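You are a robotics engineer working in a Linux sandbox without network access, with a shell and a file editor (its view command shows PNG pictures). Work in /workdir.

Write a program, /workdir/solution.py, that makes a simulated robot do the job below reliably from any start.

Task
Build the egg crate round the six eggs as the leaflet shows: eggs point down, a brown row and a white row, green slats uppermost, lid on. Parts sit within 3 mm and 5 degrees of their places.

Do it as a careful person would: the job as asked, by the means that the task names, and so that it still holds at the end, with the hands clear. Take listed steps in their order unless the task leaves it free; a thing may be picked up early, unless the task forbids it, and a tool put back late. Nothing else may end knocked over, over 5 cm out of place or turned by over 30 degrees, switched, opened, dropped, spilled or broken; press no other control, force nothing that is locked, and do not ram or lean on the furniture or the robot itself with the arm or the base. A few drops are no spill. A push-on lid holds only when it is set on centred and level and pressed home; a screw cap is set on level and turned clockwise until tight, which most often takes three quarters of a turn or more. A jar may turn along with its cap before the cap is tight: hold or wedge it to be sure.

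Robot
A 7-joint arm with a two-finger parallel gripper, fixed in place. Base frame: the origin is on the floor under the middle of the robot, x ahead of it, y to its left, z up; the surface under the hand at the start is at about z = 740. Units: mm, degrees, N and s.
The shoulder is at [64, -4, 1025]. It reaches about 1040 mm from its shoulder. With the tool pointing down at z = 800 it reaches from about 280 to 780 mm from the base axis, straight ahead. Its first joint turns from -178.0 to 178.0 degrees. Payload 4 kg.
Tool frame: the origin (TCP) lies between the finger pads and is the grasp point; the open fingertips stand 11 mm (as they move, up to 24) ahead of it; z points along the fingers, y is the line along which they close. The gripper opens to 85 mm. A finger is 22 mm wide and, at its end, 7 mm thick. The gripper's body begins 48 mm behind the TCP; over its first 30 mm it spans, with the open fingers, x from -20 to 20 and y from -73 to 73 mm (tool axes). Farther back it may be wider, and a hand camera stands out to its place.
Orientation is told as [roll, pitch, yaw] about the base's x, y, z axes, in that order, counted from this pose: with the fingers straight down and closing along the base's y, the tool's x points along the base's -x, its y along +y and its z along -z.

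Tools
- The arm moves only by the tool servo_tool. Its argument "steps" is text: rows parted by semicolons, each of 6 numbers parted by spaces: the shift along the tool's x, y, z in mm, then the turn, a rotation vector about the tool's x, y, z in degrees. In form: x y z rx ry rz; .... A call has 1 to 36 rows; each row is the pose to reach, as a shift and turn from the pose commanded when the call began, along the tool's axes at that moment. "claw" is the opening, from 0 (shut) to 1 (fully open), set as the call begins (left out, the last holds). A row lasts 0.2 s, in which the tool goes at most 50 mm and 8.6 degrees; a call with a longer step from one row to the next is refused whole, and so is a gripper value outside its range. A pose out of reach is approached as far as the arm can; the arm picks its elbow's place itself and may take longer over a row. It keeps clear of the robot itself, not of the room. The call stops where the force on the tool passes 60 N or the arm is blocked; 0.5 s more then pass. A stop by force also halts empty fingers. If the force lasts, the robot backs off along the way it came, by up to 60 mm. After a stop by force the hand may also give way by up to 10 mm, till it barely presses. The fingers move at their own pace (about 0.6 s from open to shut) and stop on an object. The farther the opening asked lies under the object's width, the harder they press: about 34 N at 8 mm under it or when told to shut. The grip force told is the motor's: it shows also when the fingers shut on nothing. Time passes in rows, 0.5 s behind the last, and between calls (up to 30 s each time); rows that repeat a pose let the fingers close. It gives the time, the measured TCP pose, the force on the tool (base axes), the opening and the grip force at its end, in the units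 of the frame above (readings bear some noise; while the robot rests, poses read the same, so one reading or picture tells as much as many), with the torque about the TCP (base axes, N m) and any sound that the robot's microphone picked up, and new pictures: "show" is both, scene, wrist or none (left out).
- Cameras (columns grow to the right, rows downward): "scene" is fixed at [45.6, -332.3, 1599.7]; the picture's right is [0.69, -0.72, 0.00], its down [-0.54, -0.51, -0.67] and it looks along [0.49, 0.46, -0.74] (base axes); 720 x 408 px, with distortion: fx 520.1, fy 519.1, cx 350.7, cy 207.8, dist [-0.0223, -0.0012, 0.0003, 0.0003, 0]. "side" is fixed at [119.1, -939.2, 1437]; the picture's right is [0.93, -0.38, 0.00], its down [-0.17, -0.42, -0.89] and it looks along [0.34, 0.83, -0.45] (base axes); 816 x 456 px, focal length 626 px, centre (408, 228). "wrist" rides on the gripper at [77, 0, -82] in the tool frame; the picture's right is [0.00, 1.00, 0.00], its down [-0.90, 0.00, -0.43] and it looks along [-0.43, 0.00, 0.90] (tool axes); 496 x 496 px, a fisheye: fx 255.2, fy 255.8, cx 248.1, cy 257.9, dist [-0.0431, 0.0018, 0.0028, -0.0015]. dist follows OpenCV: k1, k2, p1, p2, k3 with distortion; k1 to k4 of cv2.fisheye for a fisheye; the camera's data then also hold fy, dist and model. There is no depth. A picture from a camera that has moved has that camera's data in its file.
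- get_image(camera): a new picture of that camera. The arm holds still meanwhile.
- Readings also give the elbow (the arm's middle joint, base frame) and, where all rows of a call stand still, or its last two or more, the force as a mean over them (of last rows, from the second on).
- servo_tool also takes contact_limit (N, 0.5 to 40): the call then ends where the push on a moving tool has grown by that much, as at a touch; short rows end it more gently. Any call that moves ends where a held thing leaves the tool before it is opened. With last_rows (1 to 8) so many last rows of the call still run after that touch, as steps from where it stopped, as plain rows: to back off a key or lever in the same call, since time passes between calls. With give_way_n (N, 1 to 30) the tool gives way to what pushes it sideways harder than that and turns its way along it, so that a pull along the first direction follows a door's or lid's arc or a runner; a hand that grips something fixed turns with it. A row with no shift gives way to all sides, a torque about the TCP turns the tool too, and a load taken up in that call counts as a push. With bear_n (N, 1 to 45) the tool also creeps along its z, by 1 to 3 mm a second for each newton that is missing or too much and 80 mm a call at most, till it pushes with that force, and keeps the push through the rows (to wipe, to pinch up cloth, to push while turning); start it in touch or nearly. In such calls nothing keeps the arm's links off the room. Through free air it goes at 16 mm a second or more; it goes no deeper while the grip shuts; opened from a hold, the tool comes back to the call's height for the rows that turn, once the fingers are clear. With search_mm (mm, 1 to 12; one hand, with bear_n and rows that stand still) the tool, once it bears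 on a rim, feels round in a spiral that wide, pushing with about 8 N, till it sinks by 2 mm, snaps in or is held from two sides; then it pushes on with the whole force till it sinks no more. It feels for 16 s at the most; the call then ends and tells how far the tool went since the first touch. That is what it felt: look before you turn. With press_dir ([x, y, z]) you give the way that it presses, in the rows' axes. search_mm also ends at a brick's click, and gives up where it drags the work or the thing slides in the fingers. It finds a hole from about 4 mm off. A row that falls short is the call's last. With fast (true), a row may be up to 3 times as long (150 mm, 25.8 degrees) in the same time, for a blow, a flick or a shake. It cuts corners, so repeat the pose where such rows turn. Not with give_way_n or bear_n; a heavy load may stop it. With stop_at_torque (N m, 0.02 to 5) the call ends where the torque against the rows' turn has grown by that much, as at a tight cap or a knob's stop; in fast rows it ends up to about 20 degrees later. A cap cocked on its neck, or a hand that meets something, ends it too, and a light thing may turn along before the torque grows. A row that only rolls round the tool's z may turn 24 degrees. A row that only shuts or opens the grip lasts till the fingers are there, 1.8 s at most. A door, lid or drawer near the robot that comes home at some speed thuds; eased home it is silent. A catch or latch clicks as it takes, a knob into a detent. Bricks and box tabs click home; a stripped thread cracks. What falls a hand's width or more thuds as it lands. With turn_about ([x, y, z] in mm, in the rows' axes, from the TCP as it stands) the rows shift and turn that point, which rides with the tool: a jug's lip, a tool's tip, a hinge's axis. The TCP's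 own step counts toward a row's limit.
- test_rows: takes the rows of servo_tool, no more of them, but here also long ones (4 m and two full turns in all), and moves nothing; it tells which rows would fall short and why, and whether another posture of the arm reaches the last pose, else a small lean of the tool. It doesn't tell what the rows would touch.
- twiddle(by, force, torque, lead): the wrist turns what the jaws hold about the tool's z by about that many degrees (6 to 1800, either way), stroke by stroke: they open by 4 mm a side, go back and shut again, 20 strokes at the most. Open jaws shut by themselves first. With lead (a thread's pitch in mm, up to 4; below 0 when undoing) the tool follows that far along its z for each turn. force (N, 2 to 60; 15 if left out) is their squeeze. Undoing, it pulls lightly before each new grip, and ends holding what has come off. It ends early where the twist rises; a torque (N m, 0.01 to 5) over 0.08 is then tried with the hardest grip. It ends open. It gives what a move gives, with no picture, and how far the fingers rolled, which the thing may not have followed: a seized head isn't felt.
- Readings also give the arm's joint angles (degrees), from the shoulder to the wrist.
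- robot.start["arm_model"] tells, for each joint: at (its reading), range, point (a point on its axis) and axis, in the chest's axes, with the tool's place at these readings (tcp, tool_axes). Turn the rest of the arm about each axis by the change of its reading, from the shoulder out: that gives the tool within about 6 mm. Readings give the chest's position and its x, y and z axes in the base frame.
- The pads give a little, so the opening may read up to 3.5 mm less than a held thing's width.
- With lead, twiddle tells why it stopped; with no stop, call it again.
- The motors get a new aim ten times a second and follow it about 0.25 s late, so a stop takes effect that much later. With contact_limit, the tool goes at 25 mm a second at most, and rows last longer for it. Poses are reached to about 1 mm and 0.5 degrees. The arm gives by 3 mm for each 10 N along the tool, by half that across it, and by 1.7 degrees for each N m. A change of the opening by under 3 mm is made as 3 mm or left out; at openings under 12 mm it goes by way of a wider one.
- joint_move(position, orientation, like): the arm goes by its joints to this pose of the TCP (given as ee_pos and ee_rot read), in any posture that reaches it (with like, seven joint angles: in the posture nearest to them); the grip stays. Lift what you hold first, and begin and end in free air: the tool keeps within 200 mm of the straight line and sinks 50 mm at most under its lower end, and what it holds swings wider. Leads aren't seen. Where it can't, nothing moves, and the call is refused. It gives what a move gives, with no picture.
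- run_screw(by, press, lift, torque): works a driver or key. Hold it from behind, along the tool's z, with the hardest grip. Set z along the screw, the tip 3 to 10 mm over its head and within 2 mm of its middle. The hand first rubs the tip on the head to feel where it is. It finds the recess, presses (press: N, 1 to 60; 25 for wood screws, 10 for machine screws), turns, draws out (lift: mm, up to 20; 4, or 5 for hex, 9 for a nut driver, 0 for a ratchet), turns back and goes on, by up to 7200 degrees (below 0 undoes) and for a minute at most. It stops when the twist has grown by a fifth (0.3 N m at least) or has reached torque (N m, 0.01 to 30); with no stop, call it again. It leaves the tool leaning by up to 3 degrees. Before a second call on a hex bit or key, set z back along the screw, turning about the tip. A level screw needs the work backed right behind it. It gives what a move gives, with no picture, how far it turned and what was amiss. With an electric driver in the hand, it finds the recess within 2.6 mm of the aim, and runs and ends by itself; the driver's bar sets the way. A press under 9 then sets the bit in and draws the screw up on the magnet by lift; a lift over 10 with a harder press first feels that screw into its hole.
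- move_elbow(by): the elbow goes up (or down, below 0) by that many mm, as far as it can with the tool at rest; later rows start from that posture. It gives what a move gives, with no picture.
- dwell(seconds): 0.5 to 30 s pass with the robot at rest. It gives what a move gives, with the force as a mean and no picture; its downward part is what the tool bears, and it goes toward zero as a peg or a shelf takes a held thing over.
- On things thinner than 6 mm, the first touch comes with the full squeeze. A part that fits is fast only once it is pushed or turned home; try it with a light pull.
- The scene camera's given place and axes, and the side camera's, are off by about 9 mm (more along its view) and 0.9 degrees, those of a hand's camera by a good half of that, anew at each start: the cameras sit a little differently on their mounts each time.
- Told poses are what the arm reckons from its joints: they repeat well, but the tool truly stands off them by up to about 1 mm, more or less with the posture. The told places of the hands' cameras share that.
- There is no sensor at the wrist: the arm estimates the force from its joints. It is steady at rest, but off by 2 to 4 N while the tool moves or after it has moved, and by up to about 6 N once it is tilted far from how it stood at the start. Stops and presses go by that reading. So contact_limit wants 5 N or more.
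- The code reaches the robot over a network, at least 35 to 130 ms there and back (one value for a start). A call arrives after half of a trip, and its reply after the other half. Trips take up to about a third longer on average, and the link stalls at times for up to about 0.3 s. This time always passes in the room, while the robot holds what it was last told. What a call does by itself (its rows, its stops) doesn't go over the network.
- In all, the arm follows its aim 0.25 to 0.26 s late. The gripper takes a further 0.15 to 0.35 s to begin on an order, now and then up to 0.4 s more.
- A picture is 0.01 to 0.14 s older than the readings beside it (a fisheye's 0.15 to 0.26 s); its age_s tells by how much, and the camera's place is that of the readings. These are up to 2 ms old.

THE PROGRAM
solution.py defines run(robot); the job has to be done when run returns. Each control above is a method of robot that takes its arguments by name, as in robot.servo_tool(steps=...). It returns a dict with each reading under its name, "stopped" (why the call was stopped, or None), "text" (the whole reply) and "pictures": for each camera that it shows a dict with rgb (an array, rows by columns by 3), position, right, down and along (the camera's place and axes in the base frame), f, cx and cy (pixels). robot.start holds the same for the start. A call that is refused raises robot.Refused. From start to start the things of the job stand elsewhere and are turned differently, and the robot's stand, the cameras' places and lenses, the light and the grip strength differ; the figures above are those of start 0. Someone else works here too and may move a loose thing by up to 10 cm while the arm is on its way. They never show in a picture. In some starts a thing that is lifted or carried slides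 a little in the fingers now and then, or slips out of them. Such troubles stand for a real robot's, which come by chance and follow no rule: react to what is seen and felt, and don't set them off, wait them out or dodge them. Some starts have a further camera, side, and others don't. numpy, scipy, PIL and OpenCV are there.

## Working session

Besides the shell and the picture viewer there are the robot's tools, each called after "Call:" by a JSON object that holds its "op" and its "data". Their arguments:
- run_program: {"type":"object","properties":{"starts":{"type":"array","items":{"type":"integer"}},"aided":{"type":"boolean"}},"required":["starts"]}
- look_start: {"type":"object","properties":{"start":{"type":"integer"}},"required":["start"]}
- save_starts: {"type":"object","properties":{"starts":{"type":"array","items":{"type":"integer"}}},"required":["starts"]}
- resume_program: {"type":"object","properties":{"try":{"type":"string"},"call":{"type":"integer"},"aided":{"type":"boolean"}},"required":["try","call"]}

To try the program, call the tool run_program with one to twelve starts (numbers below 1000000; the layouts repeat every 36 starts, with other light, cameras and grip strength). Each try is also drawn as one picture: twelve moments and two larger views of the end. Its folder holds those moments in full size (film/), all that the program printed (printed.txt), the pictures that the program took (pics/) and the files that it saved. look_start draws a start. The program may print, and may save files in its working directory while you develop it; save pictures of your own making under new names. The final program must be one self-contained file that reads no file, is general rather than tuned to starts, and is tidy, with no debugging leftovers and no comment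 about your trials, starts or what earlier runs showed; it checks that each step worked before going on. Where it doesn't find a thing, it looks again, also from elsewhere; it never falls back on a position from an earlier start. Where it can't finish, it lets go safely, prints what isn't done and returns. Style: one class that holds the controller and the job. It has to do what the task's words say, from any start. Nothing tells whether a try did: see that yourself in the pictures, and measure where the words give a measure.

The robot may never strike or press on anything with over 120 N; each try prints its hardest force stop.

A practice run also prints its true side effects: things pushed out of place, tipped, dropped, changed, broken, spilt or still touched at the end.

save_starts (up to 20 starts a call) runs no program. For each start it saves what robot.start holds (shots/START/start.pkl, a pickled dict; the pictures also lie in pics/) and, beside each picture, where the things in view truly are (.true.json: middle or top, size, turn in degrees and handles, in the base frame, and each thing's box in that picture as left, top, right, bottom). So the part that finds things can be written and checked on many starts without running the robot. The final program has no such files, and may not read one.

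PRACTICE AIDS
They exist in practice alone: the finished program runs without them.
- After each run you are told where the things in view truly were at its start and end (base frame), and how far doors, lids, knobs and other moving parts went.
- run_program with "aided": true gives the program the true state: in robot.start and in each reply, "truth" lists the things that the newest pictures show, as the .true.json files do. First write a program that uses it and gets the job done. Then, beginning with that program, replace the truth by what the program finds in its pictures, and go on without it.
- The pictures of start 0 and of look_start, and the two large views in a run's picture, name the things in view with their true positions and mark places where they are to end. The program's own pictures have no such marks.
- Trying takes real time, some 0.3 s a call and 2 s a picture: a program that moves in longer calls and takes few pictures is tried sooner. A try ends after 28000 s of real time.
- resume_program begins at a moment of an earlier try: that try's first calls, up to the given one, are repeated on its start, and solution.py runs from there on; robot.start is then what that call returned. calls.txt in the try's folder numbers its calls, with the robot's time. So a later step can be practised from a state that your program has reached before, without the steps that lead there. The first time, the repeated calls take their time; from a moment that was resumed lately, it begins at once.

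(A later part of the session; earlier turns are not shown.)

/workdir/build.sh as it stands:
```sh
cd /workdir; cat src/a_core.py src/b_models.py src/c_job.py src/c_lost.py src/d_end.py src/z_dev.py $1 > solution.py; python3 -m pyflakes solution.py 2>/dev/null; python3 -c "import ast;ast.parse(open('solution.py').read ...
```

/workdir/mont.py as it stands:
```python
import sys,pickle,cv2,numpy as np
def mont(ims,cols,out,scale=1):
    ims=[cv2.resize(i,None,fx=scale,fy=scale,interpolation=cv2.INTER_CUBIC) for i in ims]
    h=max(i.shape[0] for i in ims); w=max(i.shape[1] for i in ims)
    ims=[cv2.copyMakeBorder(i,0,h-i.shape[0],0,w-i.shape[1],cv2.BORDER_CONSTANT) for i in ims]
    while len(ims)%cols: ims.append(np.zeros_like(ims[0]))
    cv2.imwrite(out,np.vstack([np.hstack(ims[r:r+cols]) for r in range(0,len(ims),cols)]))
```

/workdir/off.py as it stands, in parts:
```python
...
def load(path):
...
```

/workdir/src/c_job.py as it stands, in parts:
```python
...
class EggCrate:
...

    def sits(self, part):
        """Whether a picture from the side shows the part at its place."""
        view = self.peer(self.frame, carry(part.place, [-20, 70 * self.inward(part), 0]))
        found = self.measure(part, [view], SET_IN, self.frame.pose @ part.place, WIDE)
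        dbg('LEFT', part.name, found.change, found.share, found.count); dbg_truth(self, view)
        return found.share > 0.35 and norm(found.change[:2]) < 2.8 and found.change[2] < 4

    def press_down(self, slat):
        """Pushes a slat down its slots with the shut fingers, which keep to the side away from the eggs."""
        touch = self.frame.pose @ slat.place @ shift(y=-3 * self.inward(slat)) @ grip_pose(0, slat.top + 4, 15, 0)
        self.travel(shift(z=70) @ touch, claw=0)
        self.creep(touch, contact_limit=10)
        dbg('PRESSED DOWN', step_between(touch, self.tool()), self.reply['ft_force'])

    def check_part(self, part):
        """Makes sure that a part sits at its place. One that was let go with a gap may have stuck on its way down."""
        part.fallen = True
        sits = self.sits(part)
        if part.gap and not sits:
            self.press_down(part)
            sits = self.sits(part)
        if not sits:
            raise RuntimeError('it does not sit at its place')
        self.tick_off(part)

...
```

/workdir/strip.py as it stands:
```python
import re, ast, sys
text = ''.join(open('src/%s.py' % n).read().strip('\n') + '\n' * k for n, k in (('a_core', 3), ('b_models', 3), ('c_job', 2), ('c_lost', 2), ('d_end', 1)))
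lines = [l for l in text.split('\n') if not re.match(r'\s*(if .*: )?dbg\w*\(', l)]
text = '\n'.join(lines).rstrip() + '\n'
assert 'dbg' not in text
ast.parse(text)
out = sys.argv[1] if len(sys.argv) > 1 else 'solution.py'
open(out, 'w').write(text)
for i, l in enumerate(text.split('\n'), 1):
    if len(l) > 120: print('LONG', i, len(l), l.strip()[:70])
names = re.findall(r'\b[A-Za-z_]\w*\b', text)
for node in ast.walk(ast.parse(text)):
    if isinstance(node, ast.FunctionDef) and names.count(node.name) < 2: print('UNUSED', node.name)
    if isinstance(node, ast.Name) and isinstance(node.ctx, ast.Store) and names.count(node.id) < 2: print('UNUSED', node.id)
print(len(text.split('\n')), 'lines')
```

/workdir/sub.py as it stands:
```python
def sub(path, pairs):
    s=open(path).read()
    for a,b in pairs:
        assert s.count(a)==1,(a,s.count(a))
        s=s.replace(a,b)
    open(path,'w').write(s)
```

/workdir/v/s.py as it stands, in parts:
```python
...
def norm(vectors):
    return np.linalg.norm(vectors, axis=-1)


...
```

Call:
{"op": "resume_program", "data": {"try": "043_start29", "call": 243, "aided": true}}

```text
start 29: the program ran to its end; ended at 450 s after 4 calls; force stops 0; side effects: none; picture: runs/048_start29/film.png
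truly, at the start (base frame, mm): egg crate frame middle [628.0, 231.0, 786.0], turned -89.0 degrees; long slat middle [488.0, 474.0, 763.0], turned -96.0 degrees; short slat middle [557.0, 48.0, 763.0], turned -92.0 degrees; long slat middle [532.0, 469.0, 763.0], turned -96.0 degrees; short slat middle [601.0, 47.0, 763.0], turned -92.0 degrees; long slat middle [576.0, 465.0, 763.0], turned -96.0 degrees; short slat middle [645.0, 45.0, 763.0], turned -92.0 degrees; long slat middle [620.0, 460.0, 763.0], turned -96.0 degrees; short slat middle [689.0, 44.0, 763.0], turned -92.0 degrees; long divider middle [663.0, 455.0, 762.0], turned -96.0 degrees; cross divider middle [733.0, 42.0, 762.0], turned -92.0 degrees; cross divider middle [777.0, 41.0, 762.0], turned -92.0 degrees; brown egg middle [593.0, -109.0, 776.0], turned -76.0 degrees; brown egg middle [667.0, -91.0, 776.0], turned -76.0 degrees; brown egg middle [741.0, -72.0, 776.0], turned -76.0 degrees; white egg middle [611.0, -183.0, 776.0], turned -76.0 degrees
truly, at the end (base frame, mm): egg crate frame middle [628.0, 234.0, 786.0], turned -89.0 degrees; long slat middle [688.0, 235.0, 773.0], turned -89.0 degrees; short slat middle [557.0, 48.0, 763.0], turned -92.0 degrees; long slat middle [568.0, 233.0, 794.0], turned -89.0 degrees; short slat middle [601.0, 47.0, 763.0], turned -92.0 degrees; long slat middle [575.0, 465.0, 763.0], turned -96.0 degrees; short slat middle [645.0, 45.0, 763.0], turned -92.0 degrees; long slat middle [619.0, 460.0, 763.0], turned -96.0 degrees; short slat middle [689.0, 44.0, 763.0], turned -92.0 degrees; long divider middle [628.0, 234.0, 760.0], turned -89.0 degrees; cross divider middle [628.0, 262.0, 760.0], turned -179.0 degrees; cross divider middle [629.0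, 206.0, 760.0], turned -179.0 degrees; brown egg middle [600.0, 290.0, 775.0], turned 76.0 degrees; brown egg middle [600.0, 234.0, 775.0], turned -104.0 degrees; brown egg middle [601.0, 178.0, 775.0], turned 166.0 degrees; white egg middle [656.0, 290.0, 775.0], turned -14.0 degrees
```

```bash
cd /workdir; grep -E "FOUND|PRESSED|PLAN|TROUBLE|^OK|LEFT" runs/048_start29/dbg.txt | cut -c1-200; for k in "long plain" "short plain" "long green" "short green" "long divider" "cross divider"; do echo "$k:"; grep -h "^LEFT $k" runs/03[789]_*/dbg.txt runs/042_*/dbg.txt | awk '{printf "%.1f\n",$(NF-1)}' | sort -n | uniq -c | tr '\n' ';'; echo; done
```

```text
LEFT long plain slat [ 0.05 -0.11  0.54  0.    0.09  0.01] 0.36 67
OK 450.2
long plain:
      3 0.7;      7 0.8;     53 0.9;      3 1.0;
short plain:
      1 0.7;     18 0.8;     43 0.9;      4 1.0;
long green:
      8 0.8;     44 0.9;     14 1.0;
short green:
     22 0.8;     43 0.9;      1 1.0;
long divider:
      1 0.6;     12 0.7;     21 0.8;
cross divider:
      3 0.7;     21 0.8;     41 0.9;      3 1.0;
```

```bash
cd /workdir && python3 - <<'E'
from sub import sub
sub('src/c_job.py', [
("""    def sits(self, part):
        \"\"\"Whether a picture from the side shows the part at its place.\"\"\"
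""", """    def seating(self, part):
        \"\"\"How well a picture from the side shows the part at its place, from 0 to 1.\"\"\"
"""),
("""        return found.share > 0.35 and norm(found.change[:2]) < 2.8 and found.change[2] < 4
""", """        return found.share if norm(found.change[:2]) < 2.8 and found.change[2] < 4 else 0
"""),
("""        sits = self.sits(part)
        if part.gap and not sits:
            self.press_down(part)
            sits = self.sits(part)
        if not sits:
""", """        seating = self.seating(part)
        if part.gap and seating < 0.65:
            self.press_down(part)
            seating = self.seating(part)
        if seating < 0.35:
"""),
])
E
python3 strip.py v/s.py; sh build.sh x18.py
```

```text
UNUSED __init__
1853 lines
```

Call:
{"op": "resume_program", "data": {"try": "043_start29", "call": 243, "aided": true}}

```text
start 29: the program ran to its end; ended at 464 s after 8 calls; force stops 0; side effects: none; picture: runs/049_start29/film.png
truly, at the start (base frame, mm): egg crate frame middle [628.0, 231.0, 786.0], turned -89.0 degrees; long slat middle [488.0, 474.0, 763.0], turned -96.0 degrees; short slat middle [557.0, 48.0, 763.0], turned -92.0 degrees; long slat middle [532.0, 469.0, 763.0], turned -96.0 degrees; short slat middle [601.0, 47.0, 763.0], turned -92.0 degrees; long slat middle [576.0, 465.0, 763.0], turned -96.0 degrees; short slat middle [645.0, 45.0, 763.0], turned -92.0 degrees; long slat middle [620.0, 460.0, 763.0], turned -96.0 degrees; short slat middle [689.0, 44.0, 763.0], turned -92.0 degrees; long divider middle [663.0, 455.0, 762.0], turned -96.0 degrees; cross divider middle [733.0, 42.0, 762.0], turned -92.0 degrees; cross divider middle [777.0, 41.0, 762.0], turned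 -92.0 degrees; brown egg middle [593.0, -109.0, 776.0], turned -76.0 degrees; brown egg middle [667.0, -91.0, 776.0], turned -76.0 degrees; brown egg middle [741.0, -72.0, 776.0], turned -76.0 degrees; white egg middle [611.0, -183.0, 776.0], turned -76.0 degrees
truly, at the end (base frame, mm): egg crate frame middle [628.0, 234.0, 786.0], turned -89.0 degrees; long slat middle [688.0, 235.0, 773.0], turned -89.0 degrees; short slat middle [557.0, 48.0, 763.0], turned -92.0 degrees; long slat middle [568.0, 233.0, 773.0], turned -89.0 degrees; short slat middle [601.0, 47.0, 763.0], turned -92.0 degrees; long slat middle [575.0, 465.0, 763.0], turned -96.0 degrees; short slat middle [645.0, 45.0, 763.0], turned -92.0 degrees; long slat middle [619.0, 460.0, 763.0], turned -96.0 degrees; short slat middle [689.0, 44.0, 763.0], turned -92.0 degrees; long divider middle [628.0, 234.0, 760.0], turned -89.0 degrees; cross divider middle [628.0, 262.0, 760.0], turned -179.0 degrees; cross divider middle [629.0, 206.0, 760.0], turned -179.0 degrees; brown egg middle [600.0, 290.0, 775.0], turned 76.0 degrees; brown egg middle [600.0, 234.0, 775.0], turned -104.0 degrees; brown egg middle [601.0, 178.0, 775.0], turned 166.0 degrees; white egg middle [656.0, 290.0, 775.0], turned -14.0 degrees
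```

```bash
cd /workdir; cp -r src src_bak13 && python3 strip.py && grep -c -i -E "dbg|truth|open\(|pickle" solution.py; md5sum solution.py; cp solution.py final_v2.py
```

```text
UNUSED __init__
1853 lines
0
96c7b7f19df96b237ba2f030e484c55e  solution.py
```

Call:
{"op": "run_program", "data": {"starts": [30,31,32,33,34,35]}}

```text
start 30: the program ran to its end; ended at 1089 s after 539 calls; force stops 0; side effects: none; picture: runs/050_start30/film.png
truly, at the start (base frame, mm): egg crate frame middle [673.0, 225.0, 786.0], turned -90.0 degrees; long slat middle [490.0, 452.0, 763.0], turned -90.0 degrees; short slat middle [513.0, 12.0, 763.0], turned -87.0 degrees; long slat middle [534.0, 452.0, 763.0], turned -90.0 degrees; short slat middle [557.0, 14.0, 763.0], turned -87.0 degrees; long slat middle [578.0, 452.0, 763.0], turned -90.0 degrees; short slat middle [601.0, 16.0, 763.0], turned -87.0 degrees; long slat middle [622.0, 453.0, 763.0], turned -90.0 degrees; short slat middle [645.0, 18.0, 763.0], turned -87.0 degrees; long divider middle [666.0, 453.0, 762.0], turned -90.0 degrees; cross divider middle [689.0, 20.0, 762.0], turned -87.0 degrees; cross divider middle [733.0, 22.0, 762.0], turned -87.0 degrees; brown egg middle [671.0, -129.0, 776.0], turned -81.0 degrees; brown egg middle [746.0, -116.0, 776.0], turned -81.0 degrees; brown egg middle [821.0, -104.0, 776.0], turned -81.0 degrees; white egg middle [683.0, -204.0, 776.0], turned -81.0 degrees
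truly, at the end (base frame, mm): egg crate frame middle [674.0, 230.0, 786.0], turned -89.0 degrees; long slat middle [734.0, 231.0, 773.0], turned -89.0 degrees; short slat middle [673.0, 318.0, 773.0], turned -179.0 degrees; long slat middle [614.0, 229.0, 773.0], turned -89.0 degrees; short slat middle [675.0, 142.0, 773.0], turned -179.0 degrees; long slat middle [734.0, 231.0, 803.0], turned -89.0 degrees; short slat middle [673.0, 318.0, 803.0], turned -179.0 degrees; long slat middle [614.0, 229.0, 803.0], turned -89.0 degrees; short slat middle [675.0, 142.0, 803.0], turned -179.0 degrees; long divider middle [674.0, 230.0, 760.0], turned -89.0 degrees; cross divider middle [674.0, 258.0, 760.0], turned -179.0 degrees; cross divider middle [675.0, 202.0, 760.0], turned -179.0 degrees; brown egg middle [646.0, 230.0, 775.0], turned -104.0 degrees; brown egg middle [645.0, 286.0, 775.0], turned 76.0 degrees; brown egg middle [647.0, 174.0, 775.0], turned 166.0 degrees; white egg middle [701.0, 287.0, 775.0], turned -14.0 degrees
The cross divider: it does not go in.
The cross divider: it does not go in.
The crate is built and its lid is on.

start 31: the program ran to its end; ended at 870 s after 451 calls; force stops 0; side effects: none; picture: runs/050_start31/film.png
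truly, at the start (base frame, mm): egg crate frame middle [634.0, 245.0, 786.0], turned -93.0 degrees; long slat middle [520.0, 456.0, 763.0], turned -87.0 degrees; short slat middle [501.0, 64.0, 763.0], turned -96.0 degrees; long slat middle [564.0, 458.0, 763.0], turned -87.0 degrees; short slat middle [545.0, 59.0, 763.0], turned -96.0 degrees; long slat middle [608.0, 460.0, 763.0], turned -87.0 degrees; short slat middle [589.0, 55.0, 763.0], turned -96.0 degrees; long slat middle [652.0, 462.0, 763.0], turned -87.0 degrees; short slat middle [632.0, 50.0, 763.0], turned -96.0 degrees; long divider middle [696.0, 464.0, 762.0], turned -87.0 degrees; cross divider middle [676.0, 45.0, 762.0], turned -96.0 degrees; cross divider middle [720.0, 40.0, 762.0], turned -96.0 degrees; brown egg middle [457.0, -113.0, 776.0], turned -77.0 degrees; brown egg middle [531.0, -95.0, 776.0], turned -77.0 degrees; brown egg middle [605.0, -78.0, 776.0], turned -77.0 degrees; white egg middle [475.0, -187.0, 776.0], turned -77.0 degrees
truly, at the end (base frame, mm): egg crate frame middle [635.0, 250.0, 786.0], turned -95.0 degrees; long slat middle [695.0, 245.0, 773.0], turned -94.0 degrees; short slat middle [642.0, 338.0, 773.0], turned 175.0 degrees; long slat middle [576.0, 255.0, 773.0], turned -95.0 degrees; short slat middle [628.0, 162.0, 773.0], turned 175.0 degrees; long slat middle [695.0, 245.0, 803.0], turned -95.0 degrees; short slat middle [642.0, 338.0, 803.0], turned 176.0 degrees; long slat middle [575.0, 255.0, 803.0], turned -94.0 degrees; short slat middle [628.0, 162.0, 803.0], turned 175.0 degrees; long divider middle [635.0, 250.0, 760.0], turned -95.0 degrees; cross divider middle [637.0, 278.0, 760.0], turned 176.0 degrees; cross divider middle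 [632.0, 222.0, 760.0], turned 176.0 degrees; brown egg middle [612.0, 308.0, 775.0], turned 70.0 degrees; brown egg middle [607.0, 252.0, 775.0], turned -110.0 degrees; brown egg middle [603.0, 196.0, 775.0], turned 160.0 degrees; white egg middle [668.0, 304.0, 775.0], turned -20.0 degrees
The lid: it has slipped out of the fingers.
The crate is built and its lid is on.

start 32: the program ran to its end; ended at 962 s after 483 calls; force stops 0; side effects: none; picture: runs/050_start32/film.png
truly, at the start (base frame, mm): egg crate frame middle [606.0, 255.0, 786.0], turned -97.0 degrees; long slat middle [539.0, 483.0, 763.0], turned -91.0 degrees; short slat middle [533.0, 34.0, 763.0], turned -85.0 degrees; long slat middle [583.0, 482.0, 763.0], turned -91.0 degrees; short slat middle [577.0, 38.0, 763.0], turned -85.0 degrees; long slat middle [627.0, 482.0, 763.0], turned -91.0 degrees; short slat middle [621.0, 42.0, 763.0], turned -85.0 degrees; long slat middle [671.0, 481.0, 763.0], turned -91.0 degrees; short slat middle [665.0, 47.0, 763.0], turned -85.0 degrees; long divider middle [715.0, 480.0, 762.0], turned -91.0 degrees; cross divider middle [709.0, 51.0, 762.0], turned -85.0 degrees; cross divider middle [752.0, 55.0, 762.0], turned -85.0 degrees; brown egg middle [484.0, -118.0, 776.0], turned -92.0 degrees; brown egg middle [560.0, -122.0, 776.0], turned -92.0 degrees; brown egg middle [636.0, -125.0, 776.0], turned -92.0 degrees; white egg middle [481.0, -194.0, 776.0], turned -92.0 degrees
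truly, at the end (base frame, mm): egg crate frame middle [609.0, 260.0, 786.0], turned -98.0 degrees; long slat middle [668.0, 251.0, 773.0], turned -99.0 degrees; short slat middle [622.0, 347.0, 773.0], turned 172.0 degrees; long slat middle [549.0, 269.0, 773.0], turned -98.0 degrees; short slat middle [596.0, 173.0, 773.0], turned 172.0 degrees; long slat middle [668.0, 252.0, 803.0], turned -98.0 degrees; short slat middle [622.0, 347.0, 803.0], turned 171.0 degrees; long slat middle [550.0, 269.0, 803.0], turned -98.0 degrees; short slat middle [596.0, 173.0, 803.0], turned 171.0 degrees; long divider middle [609.0, 260.0, 760.0], turned -99.0 degrees; cross divider middle [613.0, 288.0, 760.0], turned 172.0 degrees; cross divider middle [605.0, 233.0, 760.0], turned 172.0 degrees; brown egg middle [573.0, 209.0, 775.0], turned 127.0 degrees; brown egg middle [581.0, 264.0, 775.0], turned -143.0 degrees; brown egg middle [589.0, 320.0, 775.0], turned 37.0 degrees; white egg middle [644.0, 311.0, 775.0], turned -23.0 degrees
The crate is built and its lid is on.

start 33: the program ran to its end; ended at 944 s after 494 calls; force stops 0; side effects: none; picture: runs/050_start33/film.png
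truly, at the start (base frame, mm): egg crate frame middle [601.0, 239.0, 786.0], turned -72.0 degrees; long slat middle [580.0, 479.0, 763.0], turned -92.0 degrees; short slat middle [520.0, 34.0, 763.0], turned -92.0 degrees; long slat middle [624.0, 477.0, 763.0], turned -92.0 degrees; short slat middle [564.0, 33.0, 763.0], turned -92.0 degrees; long slat middle [668.0, 475.0, 763.0], turned -92.0 degrees; short slat middle [608.0, 32.0, 763.0], turned -92.0 degrees; long slat middle [712.0, 474.0, 763.0], turned -92.0 degrees; short slat middle [652.0, 31.0, 763.0], turned -92.0 degrees; long divider middle [756.0, 472.0, 762.0], turned -92.0 degrees; cross divider middle [696.0, 29.0, 762.0], turned -92.0 degrees; cross divider middle [740.0, 28.0, 762.0], turned -92.0 degrees; brown egg middle [485.0, -157.0, 776.0], turned -65.0 degrees; brown egg middle [554.0, -125.0, 776.0], turned -65.0 degrees; brown egg middle [623.0, -93.0, 776.0], turned -65.0 degrees; white egg middle [517.0, -226.0, 776.0], turned -65.0 degrees
truly, at the end (base frame, mm): egg crate frame middle [600.0, 244.0, 786.0], turned -74.0 degrees; long slat middle [658.0, 261.0, 773.0], turned -74.0 degrees; short slat middle [576.0, 329.0, 773.0], turned -164.0 degrees; long slat middle [542.0, 228.0, 773.0], turned -74.0 degrees; short slat middle [624.0, 160.0, 773.0], turned -164.0 degrees; long slat middle [658.0, 261.0, 803.0], turned -74.0 degrees; short slat middle [576.0, 329.0, 803.0], turned -164.0 degrees; long slat middle [542.0, 228.0, 803.0], turned -74.0 degrees; short slat middle [624.0, 160.0, 803.0], turned -164.0 degrees; long divider middle [600.0, 244.0, 760.0], turned -74.0 degrees; cross divider middle [592.0, 271.0, 760.0], turned -164.0 degrees; cross divider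 middle [608.0, 217.0, 760.0], turned -164.0 degrees; brown egg middle [558.0, 291.0, 775.0], turned 121.0 degrees; brown egg middle [588.0, 183.0, 775.0], turned -179.0 degrees; brown egg middle [573.0, 237.0, 775.0], turned -89.0 degrees; white egg middle [612.0, 306.0, 775.0], turned 31.0 degrees
The crate is built and its lid is on.

start 34: the program ran to its end; ended at 942 s after 475 calls; force stops 0; side effects: none; picture: runs/050_start34/film.png
truly, at the start (base frame, mm): egg crate frame middle [656.0, 241.0, 786.0], turned -86.0 degrees; long slat middle [545.0, 452.0, 763.0], turned -86.0 degrees; short slat middle [529.0, 39.0, 763.0], turned -88.0 degrees; long slat middle [588.0, 455.0, 763.0], turned -86.0 degrees; short slat middle [573.0, 41.0, 763.0], turned -88.0 degrees; long slat middle [632.0, 458.0, 763.0], turned -86.0 degrees; short slat middle [617.0, 43.0, 763.0], turned -88.0 degrees; long slat middle [676.0, 461.0, 763.0], turned -86.0 degrees; short slat middle [661.0, 45.0, 763.0], turned -88.0 degrees; long divider middle [720.0, 464.0, 762.0], turned -86.0 degrees; cross divider middle [704.0, 46.0, 762.0], turned -88.0 degrees; cross divider middle [748.0, 48.0, 762.0], turned -88.0 degrees; brown egg middle [567.0, -85.0, 776.0], turned -114.0 degrees; brown egg middle [636.0, -116.0, 776.0], turned -114.0 degrees; brown egg middle [705.0, -147.0, 776.0], turned -114.0 degrees; white egg middle [536.0, -154.0, 776.0], turned -114.0 degrees
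truly, at the end (base frame, mm): egg crate frame middle [656.0, 244.0, 786.0], turned -85.0 degrees; long slat middle [716.0, 250.0, 773.0], turned -85.0 degrees; short slat middle [648.0, 332.0, 773.0], turned -175.0 degrees; long slat middle [596.0, 239.0, 773.0], turned -85.0 degrees; short slat middle [664.0, 157.0, 773.0], turned -175.0 degrees; long slat middle [716.0, 250.0, 803.0], turned -85.0 degrees; short slat middle [648.0, 332.0, 803.0], turned -175.0 degrees; long slat middle [596.0, 238.0, 803.0], turned -85.0 degrees; short slat middle [664.0, 157.0, 803.0], turned -175.0 degrees; long divider middle [656.0, 244.0, 760.0], turned -85.0 degrees; cross divider middle [654.0, 272.0, 760.0], turned -175.0 degrees; cross divider middle [659.0, 217.0, 760.0], turned -175.0 degrees; brown egg middle [623.0, 298.0, 775.0], turned 20.0 degrees; brown egg middle [633.0, 186.0, 775.0], turned 140.0 degrees; brown egg middle [628.0, 242.0, 775.0], turned -130.0 degrees; white egg middle [679.0, 303.0, 775.0], turned -40.0 degrees
The crate is built and its lid is on.

start 35: the program ran to its end; ended at 821 s after 421 calls; force stops 0; side effects: none; picture: runs/050_start35/film.png
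truly, at the start (base frame, mm): egg crate frame middle [647.0, 231.0, 786.0], turned -92.0 degrees; long slat middle [549.0, 452.0, 763.0], turned -89.0 degrees; short slat middle [520.0, 37.0, 763.0], turned -92.0 degrees; long slat middle [593.0, 453.0, 763.0], turned -89.0 degrees; short slat middle [564.0, 35.0, 763.0], turned -92.0 degrees; long slat middle [637.0, 454.0, 763.0], turned -89.0 degrees; short slat middle [608.0, 33.0, 763.0], turned -92.0 degrees; long slat middle [681.0, 455.0, 763.0], turned -89.0 degrees; short slat middle [652.0, 32.0, 763.0], turned -92.0 degrees; long divider middle [725.0, 456.0, 762.0], turned -89.0 degrees; cross divider middle [696.0, 30.0, 762.0], turned -92.0 degrees; cross divider middle [740.0, 28.0, 762.0], turned -92.0 degrees; brown egg middle [575.0, -150.0, 776.0], turned -71.0 degrees; brown egg middle [647.0, -125.0, 776.0], turned -71.0 degrees; brown egg middle [719.0, -100.0, 776.0], turned -71.0 degrees; white egg middle [600.0, -222.0, 776.0], turned -71.0 degrees
truly, at the end (base frame, mm): egg crate frame middle [648.0, 234.0, 786.0], turned -96.0 degrees; long slat middle [708.0, 228.0, 773.0], turned -95.0 degrees; short slat middle [657.0, 322.0, 773.0], turned 174.0 degrees; long slat middle [589.0, 240.0, 773.0], turned -96.0 degrees; short slat middle [640.0, 147.0, 773.0], turned 174.0 degrees; long slat middle [708.0, 229.0, 803.0], turned -96.0 degrees; short slat middle [657.0, 322.0, 803.0], turned 175.0 degrees; long slat middle [589.0, 240.0, 803.0], turned -95.0 degrees; short slat middle [640.0, 147.0, 803.0], turned 174.0 degrees; long divider middle [649.0, 234.0, 760.0], turned -96.0 degrees; cross divider middle [651.0, 262.0, 760.0], turned 174.0 degrees; cross divider middle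 [646.0, 206.0, 760.0], turned 174.0 degrees; brown egg middle [626.0, 293.0, 775.0], turned 69.0 degrees; brown egg middle [620.0, 237.0, 775.0], turned -111.0 degrees; brown egg middle [615.0, 181.0, 775.0], turned 159.0 degrees; white egg middle [682.0, 287.0, 775.0], turned -21.0 degrees
The crate is built and its lid is on.
```

```bash
cd /workdir; md5sum solution.py final_v2.py; python3 - <<'E'
from mont import *
import glob
ims=[]
for s in range(30,36):
    ims.append(cv2.imread(sorted(glob.glob(f'runs/050_start{s}/pics/*wrist.png'))[-1])[30:300,70:430])
for s in range(30,36):
    ims.append(cv2.resize(cv2.imread(f'runs/050_start{s}/film.png')[600:1000,0:640][40:340,100:500],(360,270)))
mont(ims,3,'v/m.png',1.3)
E
```

```text
96c7b7f19df96b237ba2f030e484c55e  solution.py
96c7b7f19df96b237ba2f030e484c55e  final_v2.py
```

View /workdir/v/m.png

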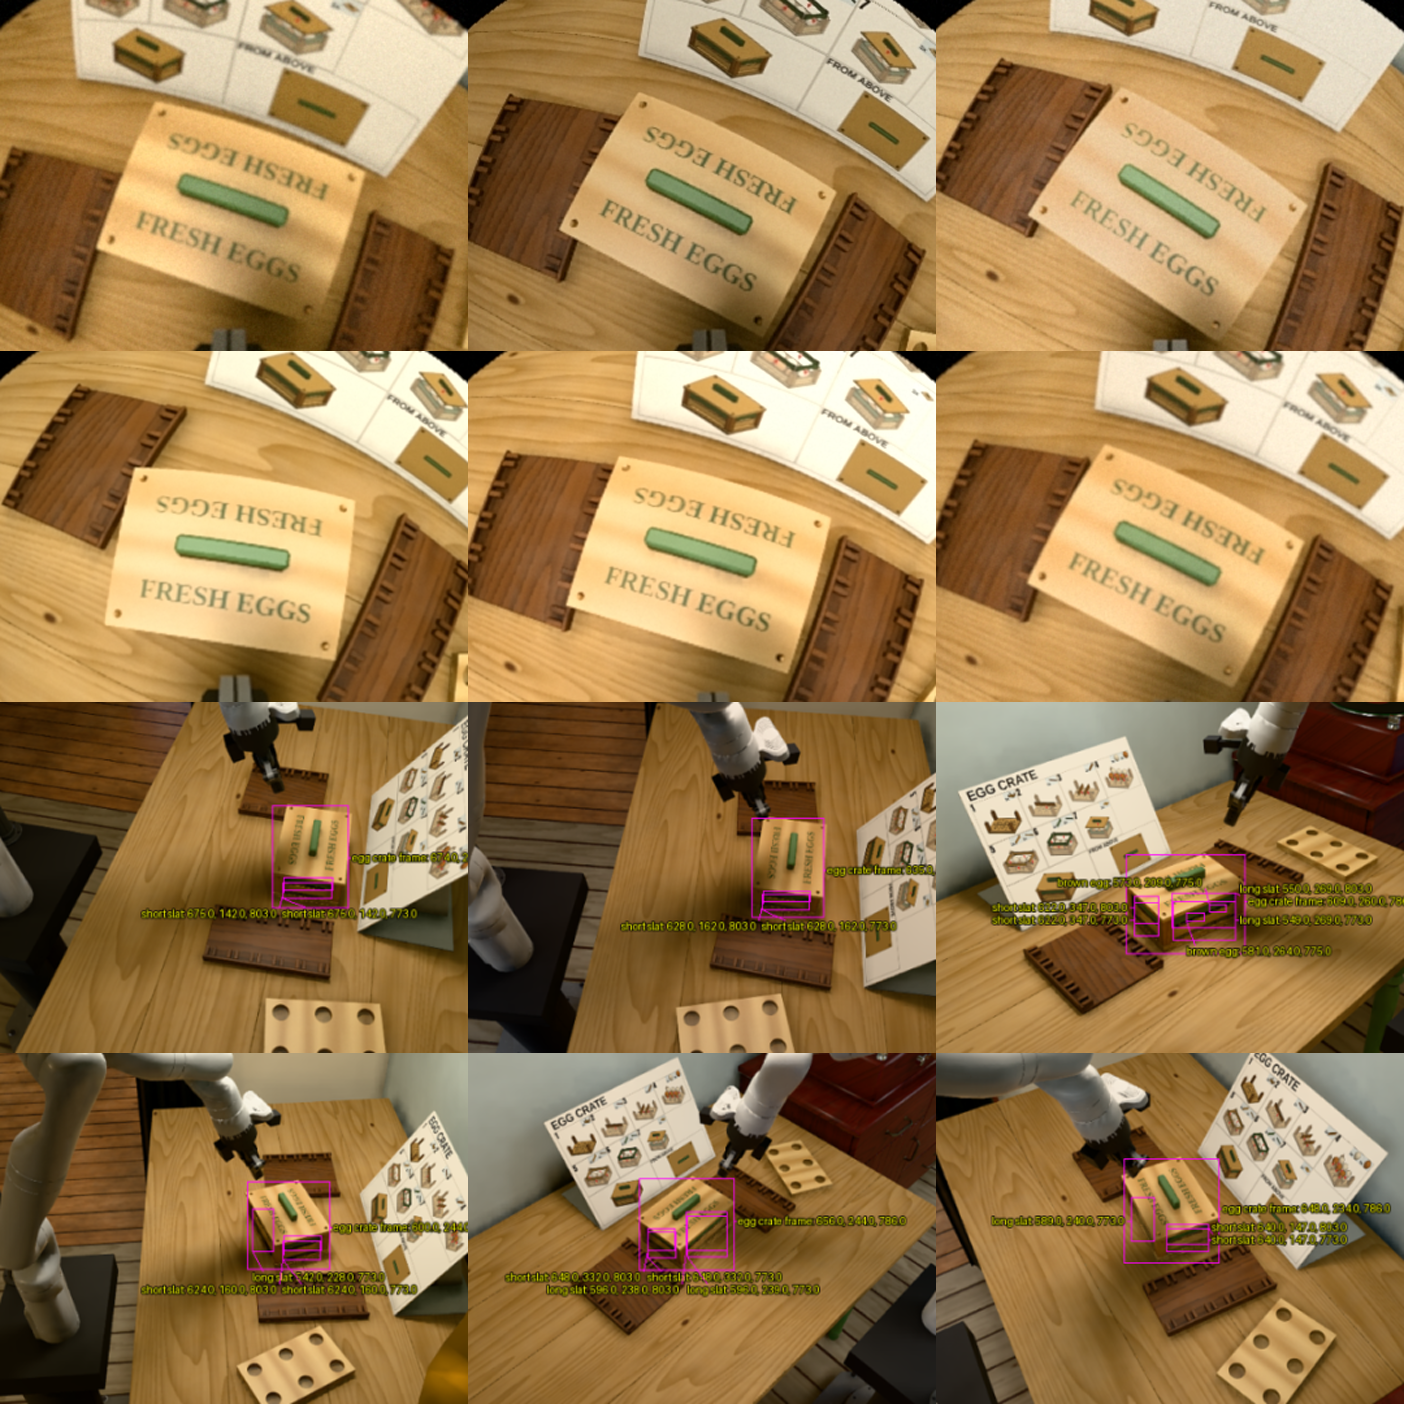

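```bash
cd /workdir && python3 - <<'E'
import json,glob
fs=sorted(glob.glob('runs/050_start30/pics/*wrist.json'))
L=[l.split() for l in open('runs/050_start30/calls.txt') if 'get_image' in l]
for i,f in enumerate(fs[1:]):
    if 95<float(L[i][1])<420: print(f[-14:-11],L[i][0],L[i][1],[round(x) for x in json.load(open(f))['position']],end=' | ')
E
```

```text
048 36 97.5 [667, 498, 926] | 054 41 104.4 [668, 499, 933] | 056 43 107.7 [673, 272, 978] | 058 45 109.8 [674, 272, 904] | 067 52 119.3 [603, 250, 964] | 069 54 122.9 [690, 44, 927] | 075 59 130.0 [688, 44, 933] | 078 61 135.6 [698, 254, 980] | 080 63 137.8 [684, 254, 908] | 089 71 148.6 [698, 185, 964] | 092 73 154.6 [733, 46, 926] | 097 78 161.6 [732, 47, 932] | 100 80 167.3 [699, 197, 978] | 102 82 169.4 [686, 197, 907] | 132 107 231.1 [633, 212, 1074] | 134 109 233.8 [546, 15, 1061] | 136 111 239.3 [438, 244, 919] | 142 116 245.9 [440, 244, 924] | 144 118 251.5 [698, 199, 979] | 147 120 253.6 [711, 198, 907] | 176 146 317.3 [632, 213, 1074] | 179 148 320.0 [548, 15, 1061] | 181 150 325.5 [440, 246, 919] | 186 155 332.2 [440, 245, 924] | 189 157 337.8 [698, 200, 980] | 191 159 339.9 [697, 199, 908] | 199 167 350.9 [697, 269, 964] | 201 169 355.5 [822, -130, 924] | 207 174 363.3 [823, -130, 944] | 209 176 370.8 [590, 338, 974] | 211 178 372.6 [590, 338, 914] | 217 183 380.8 [641, 285, 948] | 225 191 392.9 [641, 286, 947] | 228 193 400.8 [746, -146, 924] | 233 198 408.4 [746, -146, 945] | 235 200 412.2 [700, 172, 974] | 237 202 414.1 [700, 171, 914] | 
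```

Call:
{"op": "run_program", "data": {"starts": [500,613,727,842,955,1071]}}

```text
start 500: the program ran to its end; ended at 1050 s after 528 calls; force stops 0; side effects: none; picture: runs/051_start500/film.png
truly, at the start (base frame, mm): egg crate frame middle [606.0, 255.0, 786.0], turned -97.0 degrees; long slat middle [539.0, 483.0, 763.0], turned -91.0 degrees; short slat middle [533.0, 34.0, 763.0], turned -85.0 degrees; long slat middle [583.0, 482.0, 763.0], turned -91.0 degrees; short slat middle [577.0, 38.0, 763.0], turned -85.0 degrees; long slat middle [627.0, 482.0, 763.0], turned -91.0 degrees; short slat middle [621.0, 42.0, 763.0], turned -85.0 degrees; long slat middle [671.0, 481.0, 763.0], turned -91.0 degrees; short slat middle [665.0, 47.0, 763.0], turned -85.0 degrees; long divider middle [715.0, 480.0, 762.0], turned -91.0 degrees; cross divider middle [709.0, 51.0, 762.0], turned -85.0 degrees; cross divider middle [752.0, 55.0, 762.0], turned -85.0 degrees; brown egg middle [484.0, -118.0, 776.0], turned -92.0 degrees; brown egg middle [560.0, -122.0, 776.0], turned -92.0 degrees; brown egg middle [636.0, -125.0, 776.0], turned -92.0 degrees; white egg middle [481.0, -194.0, 776.0], turned -92.0 degrees
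truly, at the end (base frame, mm): egg crate frame middle [608.0, 259.0, 786.0], turned -97.0 degrees; long slat middle [668.0, 251.0, 773.0], turned -98.0 degrees; short slat middle [619.0, 346.0, 773.0], turned 173.0 degrees; long slat middle [548.0, 266.0, 773.0], turned -97.0 degrees; short slat middle [597.0, 172.0, 773.0], turned 173.0 degrees; long slat middle [667.0, 251.0, 803.0], turned -97.0 degrees; short slat middle [620.0, 346.0, 803.0], turned 173.0 degrees; long slat middle [548.0, 266.0, 803.0], turned -97.0 degrees; short slat middle [597.0, 171.0, 803.0], turned 172.0 degrees; long divider middle [608.0, 259.0, 760.0], turned -98.0 degrees; cross divider middle [612.0, 287.0, 760.0], turned 173.0 degrees; cross divider middle [605.0, 231.0, 760.0], turned 173.0 degrees; brown egg middle [573.0, 207.0, 775.0], turned 128.0 degrees; brown egg middle [580.0, 263.0, 775.0], turned -142.0 degrees; brown egg middle [588.0, 318.0, 775.0], turned 38.0 degrees; white egg middle [643.0, 311.0, 775.0], turned -22.0 degrees
The crate is built and its lid is on.

start 613: the program ran to its end; ended at 911 s after 493 calls; force stops 0; side effects: none; picture: runs/051_start613/film.png
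truly, at the start (base frame, mm): egg crate frame middle [610.0, 238.0, 786.0], turned -96.0 degrees; long slat middle [575.0, 456.0, 763.0], turned -83.0 degrees; short slat middle [505.0, 52.0, 763.0], turned -98.0 degrees; long slat middle [618.0, 461.0, 763.0], turned -83.0 degrees; short slat middle [549.0, 46.0, 763.0], turned -98.0 degrees; long slat middle [662.0, 466.0, 763.0], turned -83.0 degrees; short slat middle [592.0, 40.0, 763.0], turned -98.0 degrees; long slat middle [706.0, 472.0, 763.0], turned -83.0 degrees; short slat middle [636.0, 35.0, 763.0], turned -98.0 degrees; long divider middle [749.0, 477.0, 762.0], turned -83.0 degrees; cross divider middle [679.0, 29.0, 762.0], turned -98.0 degrees; cross divider middle [723.0, 23.0, 762.0], turned -98.0 degrees; brown egg middle [611.0, -119.0, 776.0], turned -85.0 degrees; brown egg middle [687.0, -113.0, 776.0], turned -85.0 degrees; brown egg middle [762.0, -107.0, 776.0], turned -85.0 degrees; white egg middle [617.0, -195.0, 776.0], turned -85.0 degrees
truly, at the end (base frame, mm): egg crate frame middle [611.0, 242.0, 786.0], turned -96.0 degrees; long slat middle [671.0, 235.0, 773.0], turned -96.0 degrees; short slat middle [621.0, 329.0, 773.0], turned 174.0 degrees; long slat middle [552.0, 248.0, 773.0], turned -96.0 degrees; short slat middle [603.0, 154.0, 773.0], turned 174.0 degrees; long slat middle [671.0, 236.0, 803.0], turned -96.0 degrees; short slat middle [620.0, 329.0, 803.0], turned 174.0 degrees; long slat middle [552.0, 247.0, 803.0], turned -96.0 degrees; short slat middle [603.0, 154.0, 803.0], turned 174.0 degrees; long divider middle [611.0, 242.0, 760.0], turned -96.0 degrees; cross divider middle [615.0, 269.0, 760.0], turned 174.0 degrees; cross divider middle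 [609.0, 214.0, 760.0], turned 174.0 degrees; brown egg middle [589.0, 300.0, 775.0], turned 69.0 degrees; brown egg middle [578.0, 189.0, 775.0], turned 129.0 degrees; brown egg middle [584.0, 244.0, 775.0], turned -51.0 degrees; white egg middle [645.0, 294.0, 775.0], turned -21.0 degrees
The crate is built and its lid is on.

start 727: the program ran to its end; ended at 1008 s after 511 calls; force stops 0; side effects: none; picture: runs/051_start727/film.png
truly, at the start (base frame, mm): egg crate frame middle [651.0, 241.0, 786.0], turned -101.0 degrees; long slat middle [535.0, 463.0, 763.0], turned -86.0 degrees; short slat middle [540.0, 45.0, 763.0], turned -90.0 degrees; long slat middle [579.0, 466.0, 763.0], turned -86.0 degrees; short slat middle [584.0, 45.0, 763.0], turned -90.0 degrees; long slat middle [623.0, 469.0, 763.0], turned -86.0 degrees; short slat middle [628.0, 45.0, 763.0], turned -90.0 degrees; long slat middle [667.0, 472.0, 763.0], turned -86.0 degrees; short slat middle [672.0, 45.0, 763.0], turned -90.0 degrees; long divider middle [710.0, 475.0, 762.0], turned -86.0 degrees; cross divider middle [716.0, 45.0, 762.0], turned -90.0 degrees; cross divider middle [760.0, 45.0, 762.0], turned -90.0 degrees; brown egg middle [535.0, -68.0, 776.0], turned -88.0 degrees; brown egg middle [611.0, -66.0, 776.0], turned -88.0 degrees; brown egg middle [687.0, -63.0, 776.0], turned -88.0 degrees; white egg middle [538.0, -144.0, 776.0], turned -88.0 degrees
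truly, at the end (base frame, mm): egg crate frame middle [653.0, 246.0, 786.0], turned -100.0 degrees; long slat middle [713.0, 235.0, 773.0], turned -100.0 degrees; short slat middle [669.0, 333.0, 773.0], turned 170.0 degrees; long slat middle [594.0, 256.0, 773.0], turned -100.0 degrees; short slat middle [638.0, 159.0, 773.0], turned 170.0 degrees; long slat middle [712.0, 235.0, 803.0], turned -100.0 degrees; short slat middle [669.0, 332.0, 803.0], turned 170.0 degrees; long slat middle [594.0, 256.0, 803.0], turned -100.0 degrees; short slat middle [638.0, 159.0, 803.0], turned 170.0 degrees; long divider middle [654.0, 245.0, 760.0], turned -100.0 degrees; cross divider middle [658.0, 273.0, 760.0], turned 170.0 degrees; cross divider middle [648.0, 218.0, 760.0], turned 170.0 degrees; brown egg middle [616.0, 195.0, 775.0], turned 125.0 degrees; brown egg middle [626.0, 251.0, 775.0], turned -145.0 degrees; brown egg middle [636.0, 306.0, 775.0], turned 35.0 degrees; white egg middle [671.0, 186.0, 775.0], turned -115.0 degrees
The crate is built and its lid is on.

start 842: the program ran to its end; ended at 927 s after 492 calls; force stops 0; side effects: none; picture: runs/051_start842/film.png
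truly, at the start (base frame, mm): egg crate frame middle [605.0, 233.0, 786.0], turned -89.0 degrees; long slat middle [534.0, 480.0, 763.0], turned -99.0 degrees; short slat middle [526.0, 45.0, 763.0], turned -90.0 degrees; long slat middle [577.0, 474.0, 763.0], turned -99.0 degrees; short slat middle [570.0, 45.0, 763.0], turned -90.0 degrees; long slat middle [621.0, 467.0, 763.0], turned -99.0 degrees; short slat middle [614.0, 44.0, 763.0], turned -90.0 degrees; long slat middle [664.0, 461.0, 763.0], turned -99.0 degrees; short slat middle [658.0, 44.0, 763.0], turned -90.0 degrees; long divider middle [708.0, 454.0, 762.0], turned -99.0 degrees; cross divider middle [702.0, 44.0, 762.0], turned -90.0 degrees; cross divider middle [746.0, 44.0, 762.0], turned -90.0 degrees; brown egg middle [588.0, -86.0, 776.0], turned -127.0 degrees; brown egg middle [649.0, -132.0, 776.0], turned -127.0 degrees; brown egg middle [709.0, -177.0, 776.0], turned -127.0 degrees; white egg middle [542.0, -147.0, 776.0], turned -127.0 degrees
truly, at the end (base frame, mm): egg crate frame middle [609.0, 238.0, 786.0], turned -89.0 degrees; long slat middle [669.0, 239.0, 773.0], turned -89.0 degrees; short slat middle [607.0, 327.0, 773.0], turned -179.0 degrees; long slat middle [548.0, 238.0, 773.0], turned -89.0 degrees; short slat middle [610.0, 151.0, 773.0], turned -179.0 degrees; long slat middle [669.0, 240.0, 803.0], turned -89.0 degrees; short slat middle [607.0, 327.0, 803.0], turned -179.0 degrees; long slat middle [549.0, 238.0, 803.0], turned -89.0 degrees; short slat middle [610.0, 151.0, 803.0], turned -179.0 degrees; long divider middle [609.0, 238.0, 760.0], turned -89.0 degrees; cross divider middle [608.0, 267.0, 760.0], turned -179.0 degrees; cross divider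 middle [609.0, 210.0, 760.0], turned -179.0 degrees; brown egg middle [581.0, 182.0, 775.0], turned 106.0 degrees; brown egg middle [581.0, 238.0, 775.0], turned -164.0 degrees; brown egg middle [580.0, 294.0, 775.0], turned 16.0 degrees; white egg middle [637.0, 239.0, 775.0], turned -164.0 degrees
The cross divider: it has slipped out of the fingers.
The short plain slat: it has slipped out of the fingers.
The crate is built and its lid is on.

start 955: the program ran to its end; ended at 827 s after 441 calls; force stops 0; side effects: none; picture: runs/051_start955/film.png
truly, at the start (base frame, mm): egg crate frame middle [684.0, 233.0, 786.0], turned -85.0 degrees; long slat middle [541.0, 465.0, 763.0], turned -93.0 degrees; short slat middle [522.0, 44.0, 763.0], turned -90.0 degrees; long slat middle [585.0, 462.0, 763.0], turned -93.0 degrees; short slat middle [566.0, 44.0, 763.0], turned -90.0 degrees; long slat middle [629.0, 460.0, 763.0], turned -93.0 degrees; short slat middle [610.0, 44.0, 763.0], turned -90.0 degrees; long slat middle [672.0, 458.0, 763.0], turned -93.0 degrees; short slat middle [654.0, 44.0, 763.0], turned -90.0 degrees; long divider middle [716.0, 456.0, 762.0], turned -93.0 degrees; cross divider middle [698.0, 43.0, 762.0], turned -90.0 degrees; cross divider middle [742.0, 43.0, 762.0], turned -90.0 degrees; brown egg middle [619.0, -84.0, 776.0], turned -119.0 degrees; brown egg middle [686.0, -121.0, 776.0], turned -119.0 degrees; brown egg middle [752.0, -158.0, 776.0], turned -119.0 degrees; white egg middle [582.0, -150.0, 776.0], turned -119.0 degrees
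truly, at the end (base frame, mm): egg crate frame middle [674.0, 233.0, 786.0], turned -87.0 degrees; long slat middle [734.0, 235.0, 773.0], turned -87.0 degrees; short slat middle [670.0, 321.0, 773.0], turned -177.0 degrees; long slat middle [614.0, 230.0, 773.0], turned -87.0 degrees; short slat middle [677.0, 145.0, 773.0], turned -177.0 degrees; long slat middle [734.0, 235.0, 803.0], turned -87.0 degrees; short slat middle [670.0, 321.0, 803.0], turned -178.0 degrees; long slat middle [614.0, 230.0, 803.0], turned -87.0 degrees; short slat middle [678.0, 145.0, 803.0], turned -178.0 degrees; long divider middle [674.0, 233.0, 760.0], turned -87.0 degrees; cross divider middle [673.0, 261.0, 760.0], turned -177.0 degrees; cross divider middle [675.0, 204.0, 760.0], turned -177.0 degrees; brown egg middle [643.0, 287.0, 775.0], turned 18.0 degrees; brown egg middle [646.0, 232.0, 775.0], turned -162.0 degrees; brown egg middle [648.0, 176.0, 775.0], turned 108.0 degrees; white egg middle [699.0, 290.0, 775.0], turned -42.0 degrees
The crate is built and its lid is on.

start 1071: the program ran to its end; ended at 895 s after 466 calls; force stops 0; side effects: none; picture: runs/051_start1071/film.png
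truly, at the start (base frame, mm): egg crate frame middle [686.0, 231.0, 786.0], turned -90.0 degrees; long slat middle [500.0, 475.0, 763.0], turned -96.0 degrees; short slat middle [530.0, 24.0, 763.0], turned -86.0 degrees; long slat middle [544.0, 470.0, 763.0], turned -96.0 degrees; short slat middle [574.0, 27.0, 763.0], turned -86.0 degrees; long slat middle [588.0, 465.0, 763.0], turned -96.0 degrees; short slat middle [618.0, 30.0, 763.0], turned -86.0 degrees; long slat middle [631.0, 460.0, 763.0], turned -96.0 degrees; short slat middle [662.0, 33.0, 763.0], turned -86.0 degrees; long divider middle [675.0, 455.0, 762.0], turned -96.0 degrees; cross divider middle [705.0, 36.0, 762.0], turned -86.0 degrees; cross divider middle [749.0, 39.0, 762.0], turned -86.0 degrees; brown egg middle [462.0, -139.0, 776.0], turned -73.0 degrees; brown egg middle [535.0, -117.0, 776.0], turned -73.0 degrees; brown egg middle [608.0, -95.0, 776.0], turned -73.0 degrees; white egg middle [484.0, -211.0, 776.0], turned -73.0 degrees
truly, at the end (base frame, mm): egg crate frame middle [680.0, 233.0, 786.0], turned -90.0 degrees; long slat middle [740.0, 233.0, 773.0], turned -90.0 degrees; short slat middle [680.0, 321.0, 773.0], turned 180.0 degrees; long slat middle [620.0, 233.0, 773.0], turned -90.0 degrees; short slat middle [680.0, 145.0, 773.0], turned -180.0 degrees; long slat middle [740.0, 233.0, 803.0], turned -90.0 degrees; short slat middle [680.0, 321.0, 803.0], turned 180.0 degrees; long slat middle [620.0, 233.0, 803.0], turned -90.0 degrees; short slat middle [680.0, 145.0, 803.0], turned 180.0 degrees; long divider middle [680.0, 233.0, 760.0], turned -90.0 degrees; cross divider middle [681.0, 261.0, 760.0], turned 180.0 degrees; cross divider middle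 [680.0, 205.0, 760.0], turned 180.0 degrees; brown egg middle [652.0, 289.0, 775.0], turned 75.0 degrees; brown egg middle [652.0, 177.0, 775.0], turned 165.0 degrees; brown egg middle [652.0, 233.0, 775.0], turned -105.0 degrees; white egg middle [708.0, 289.0, 775.0], turned -15.0 degrees
The crate is built and its lid is on.
```

```bash
cd /workdir; python3 - <<'E'
from mont import *
import glob
ims=[]
for s in (500,613,727,842,955,1071):
    ims.append(cv2.imread(sorted(glob.glob(f'runs/051_start{s}/pics/*wrist.png'))[-1])[30:300,70:430])
mont(ims,3,'v/m.png',1.3)
ims=[cv2.imread('runs/050_start30/pics/%03d_wrist.png'%n)[130:330,198:298] for n in (75,78,80,97,100,102,142,144,147,186,189,191)]
mont(ims,6,'v/m2.png',2.4)
E
```

```text
(no output)
```

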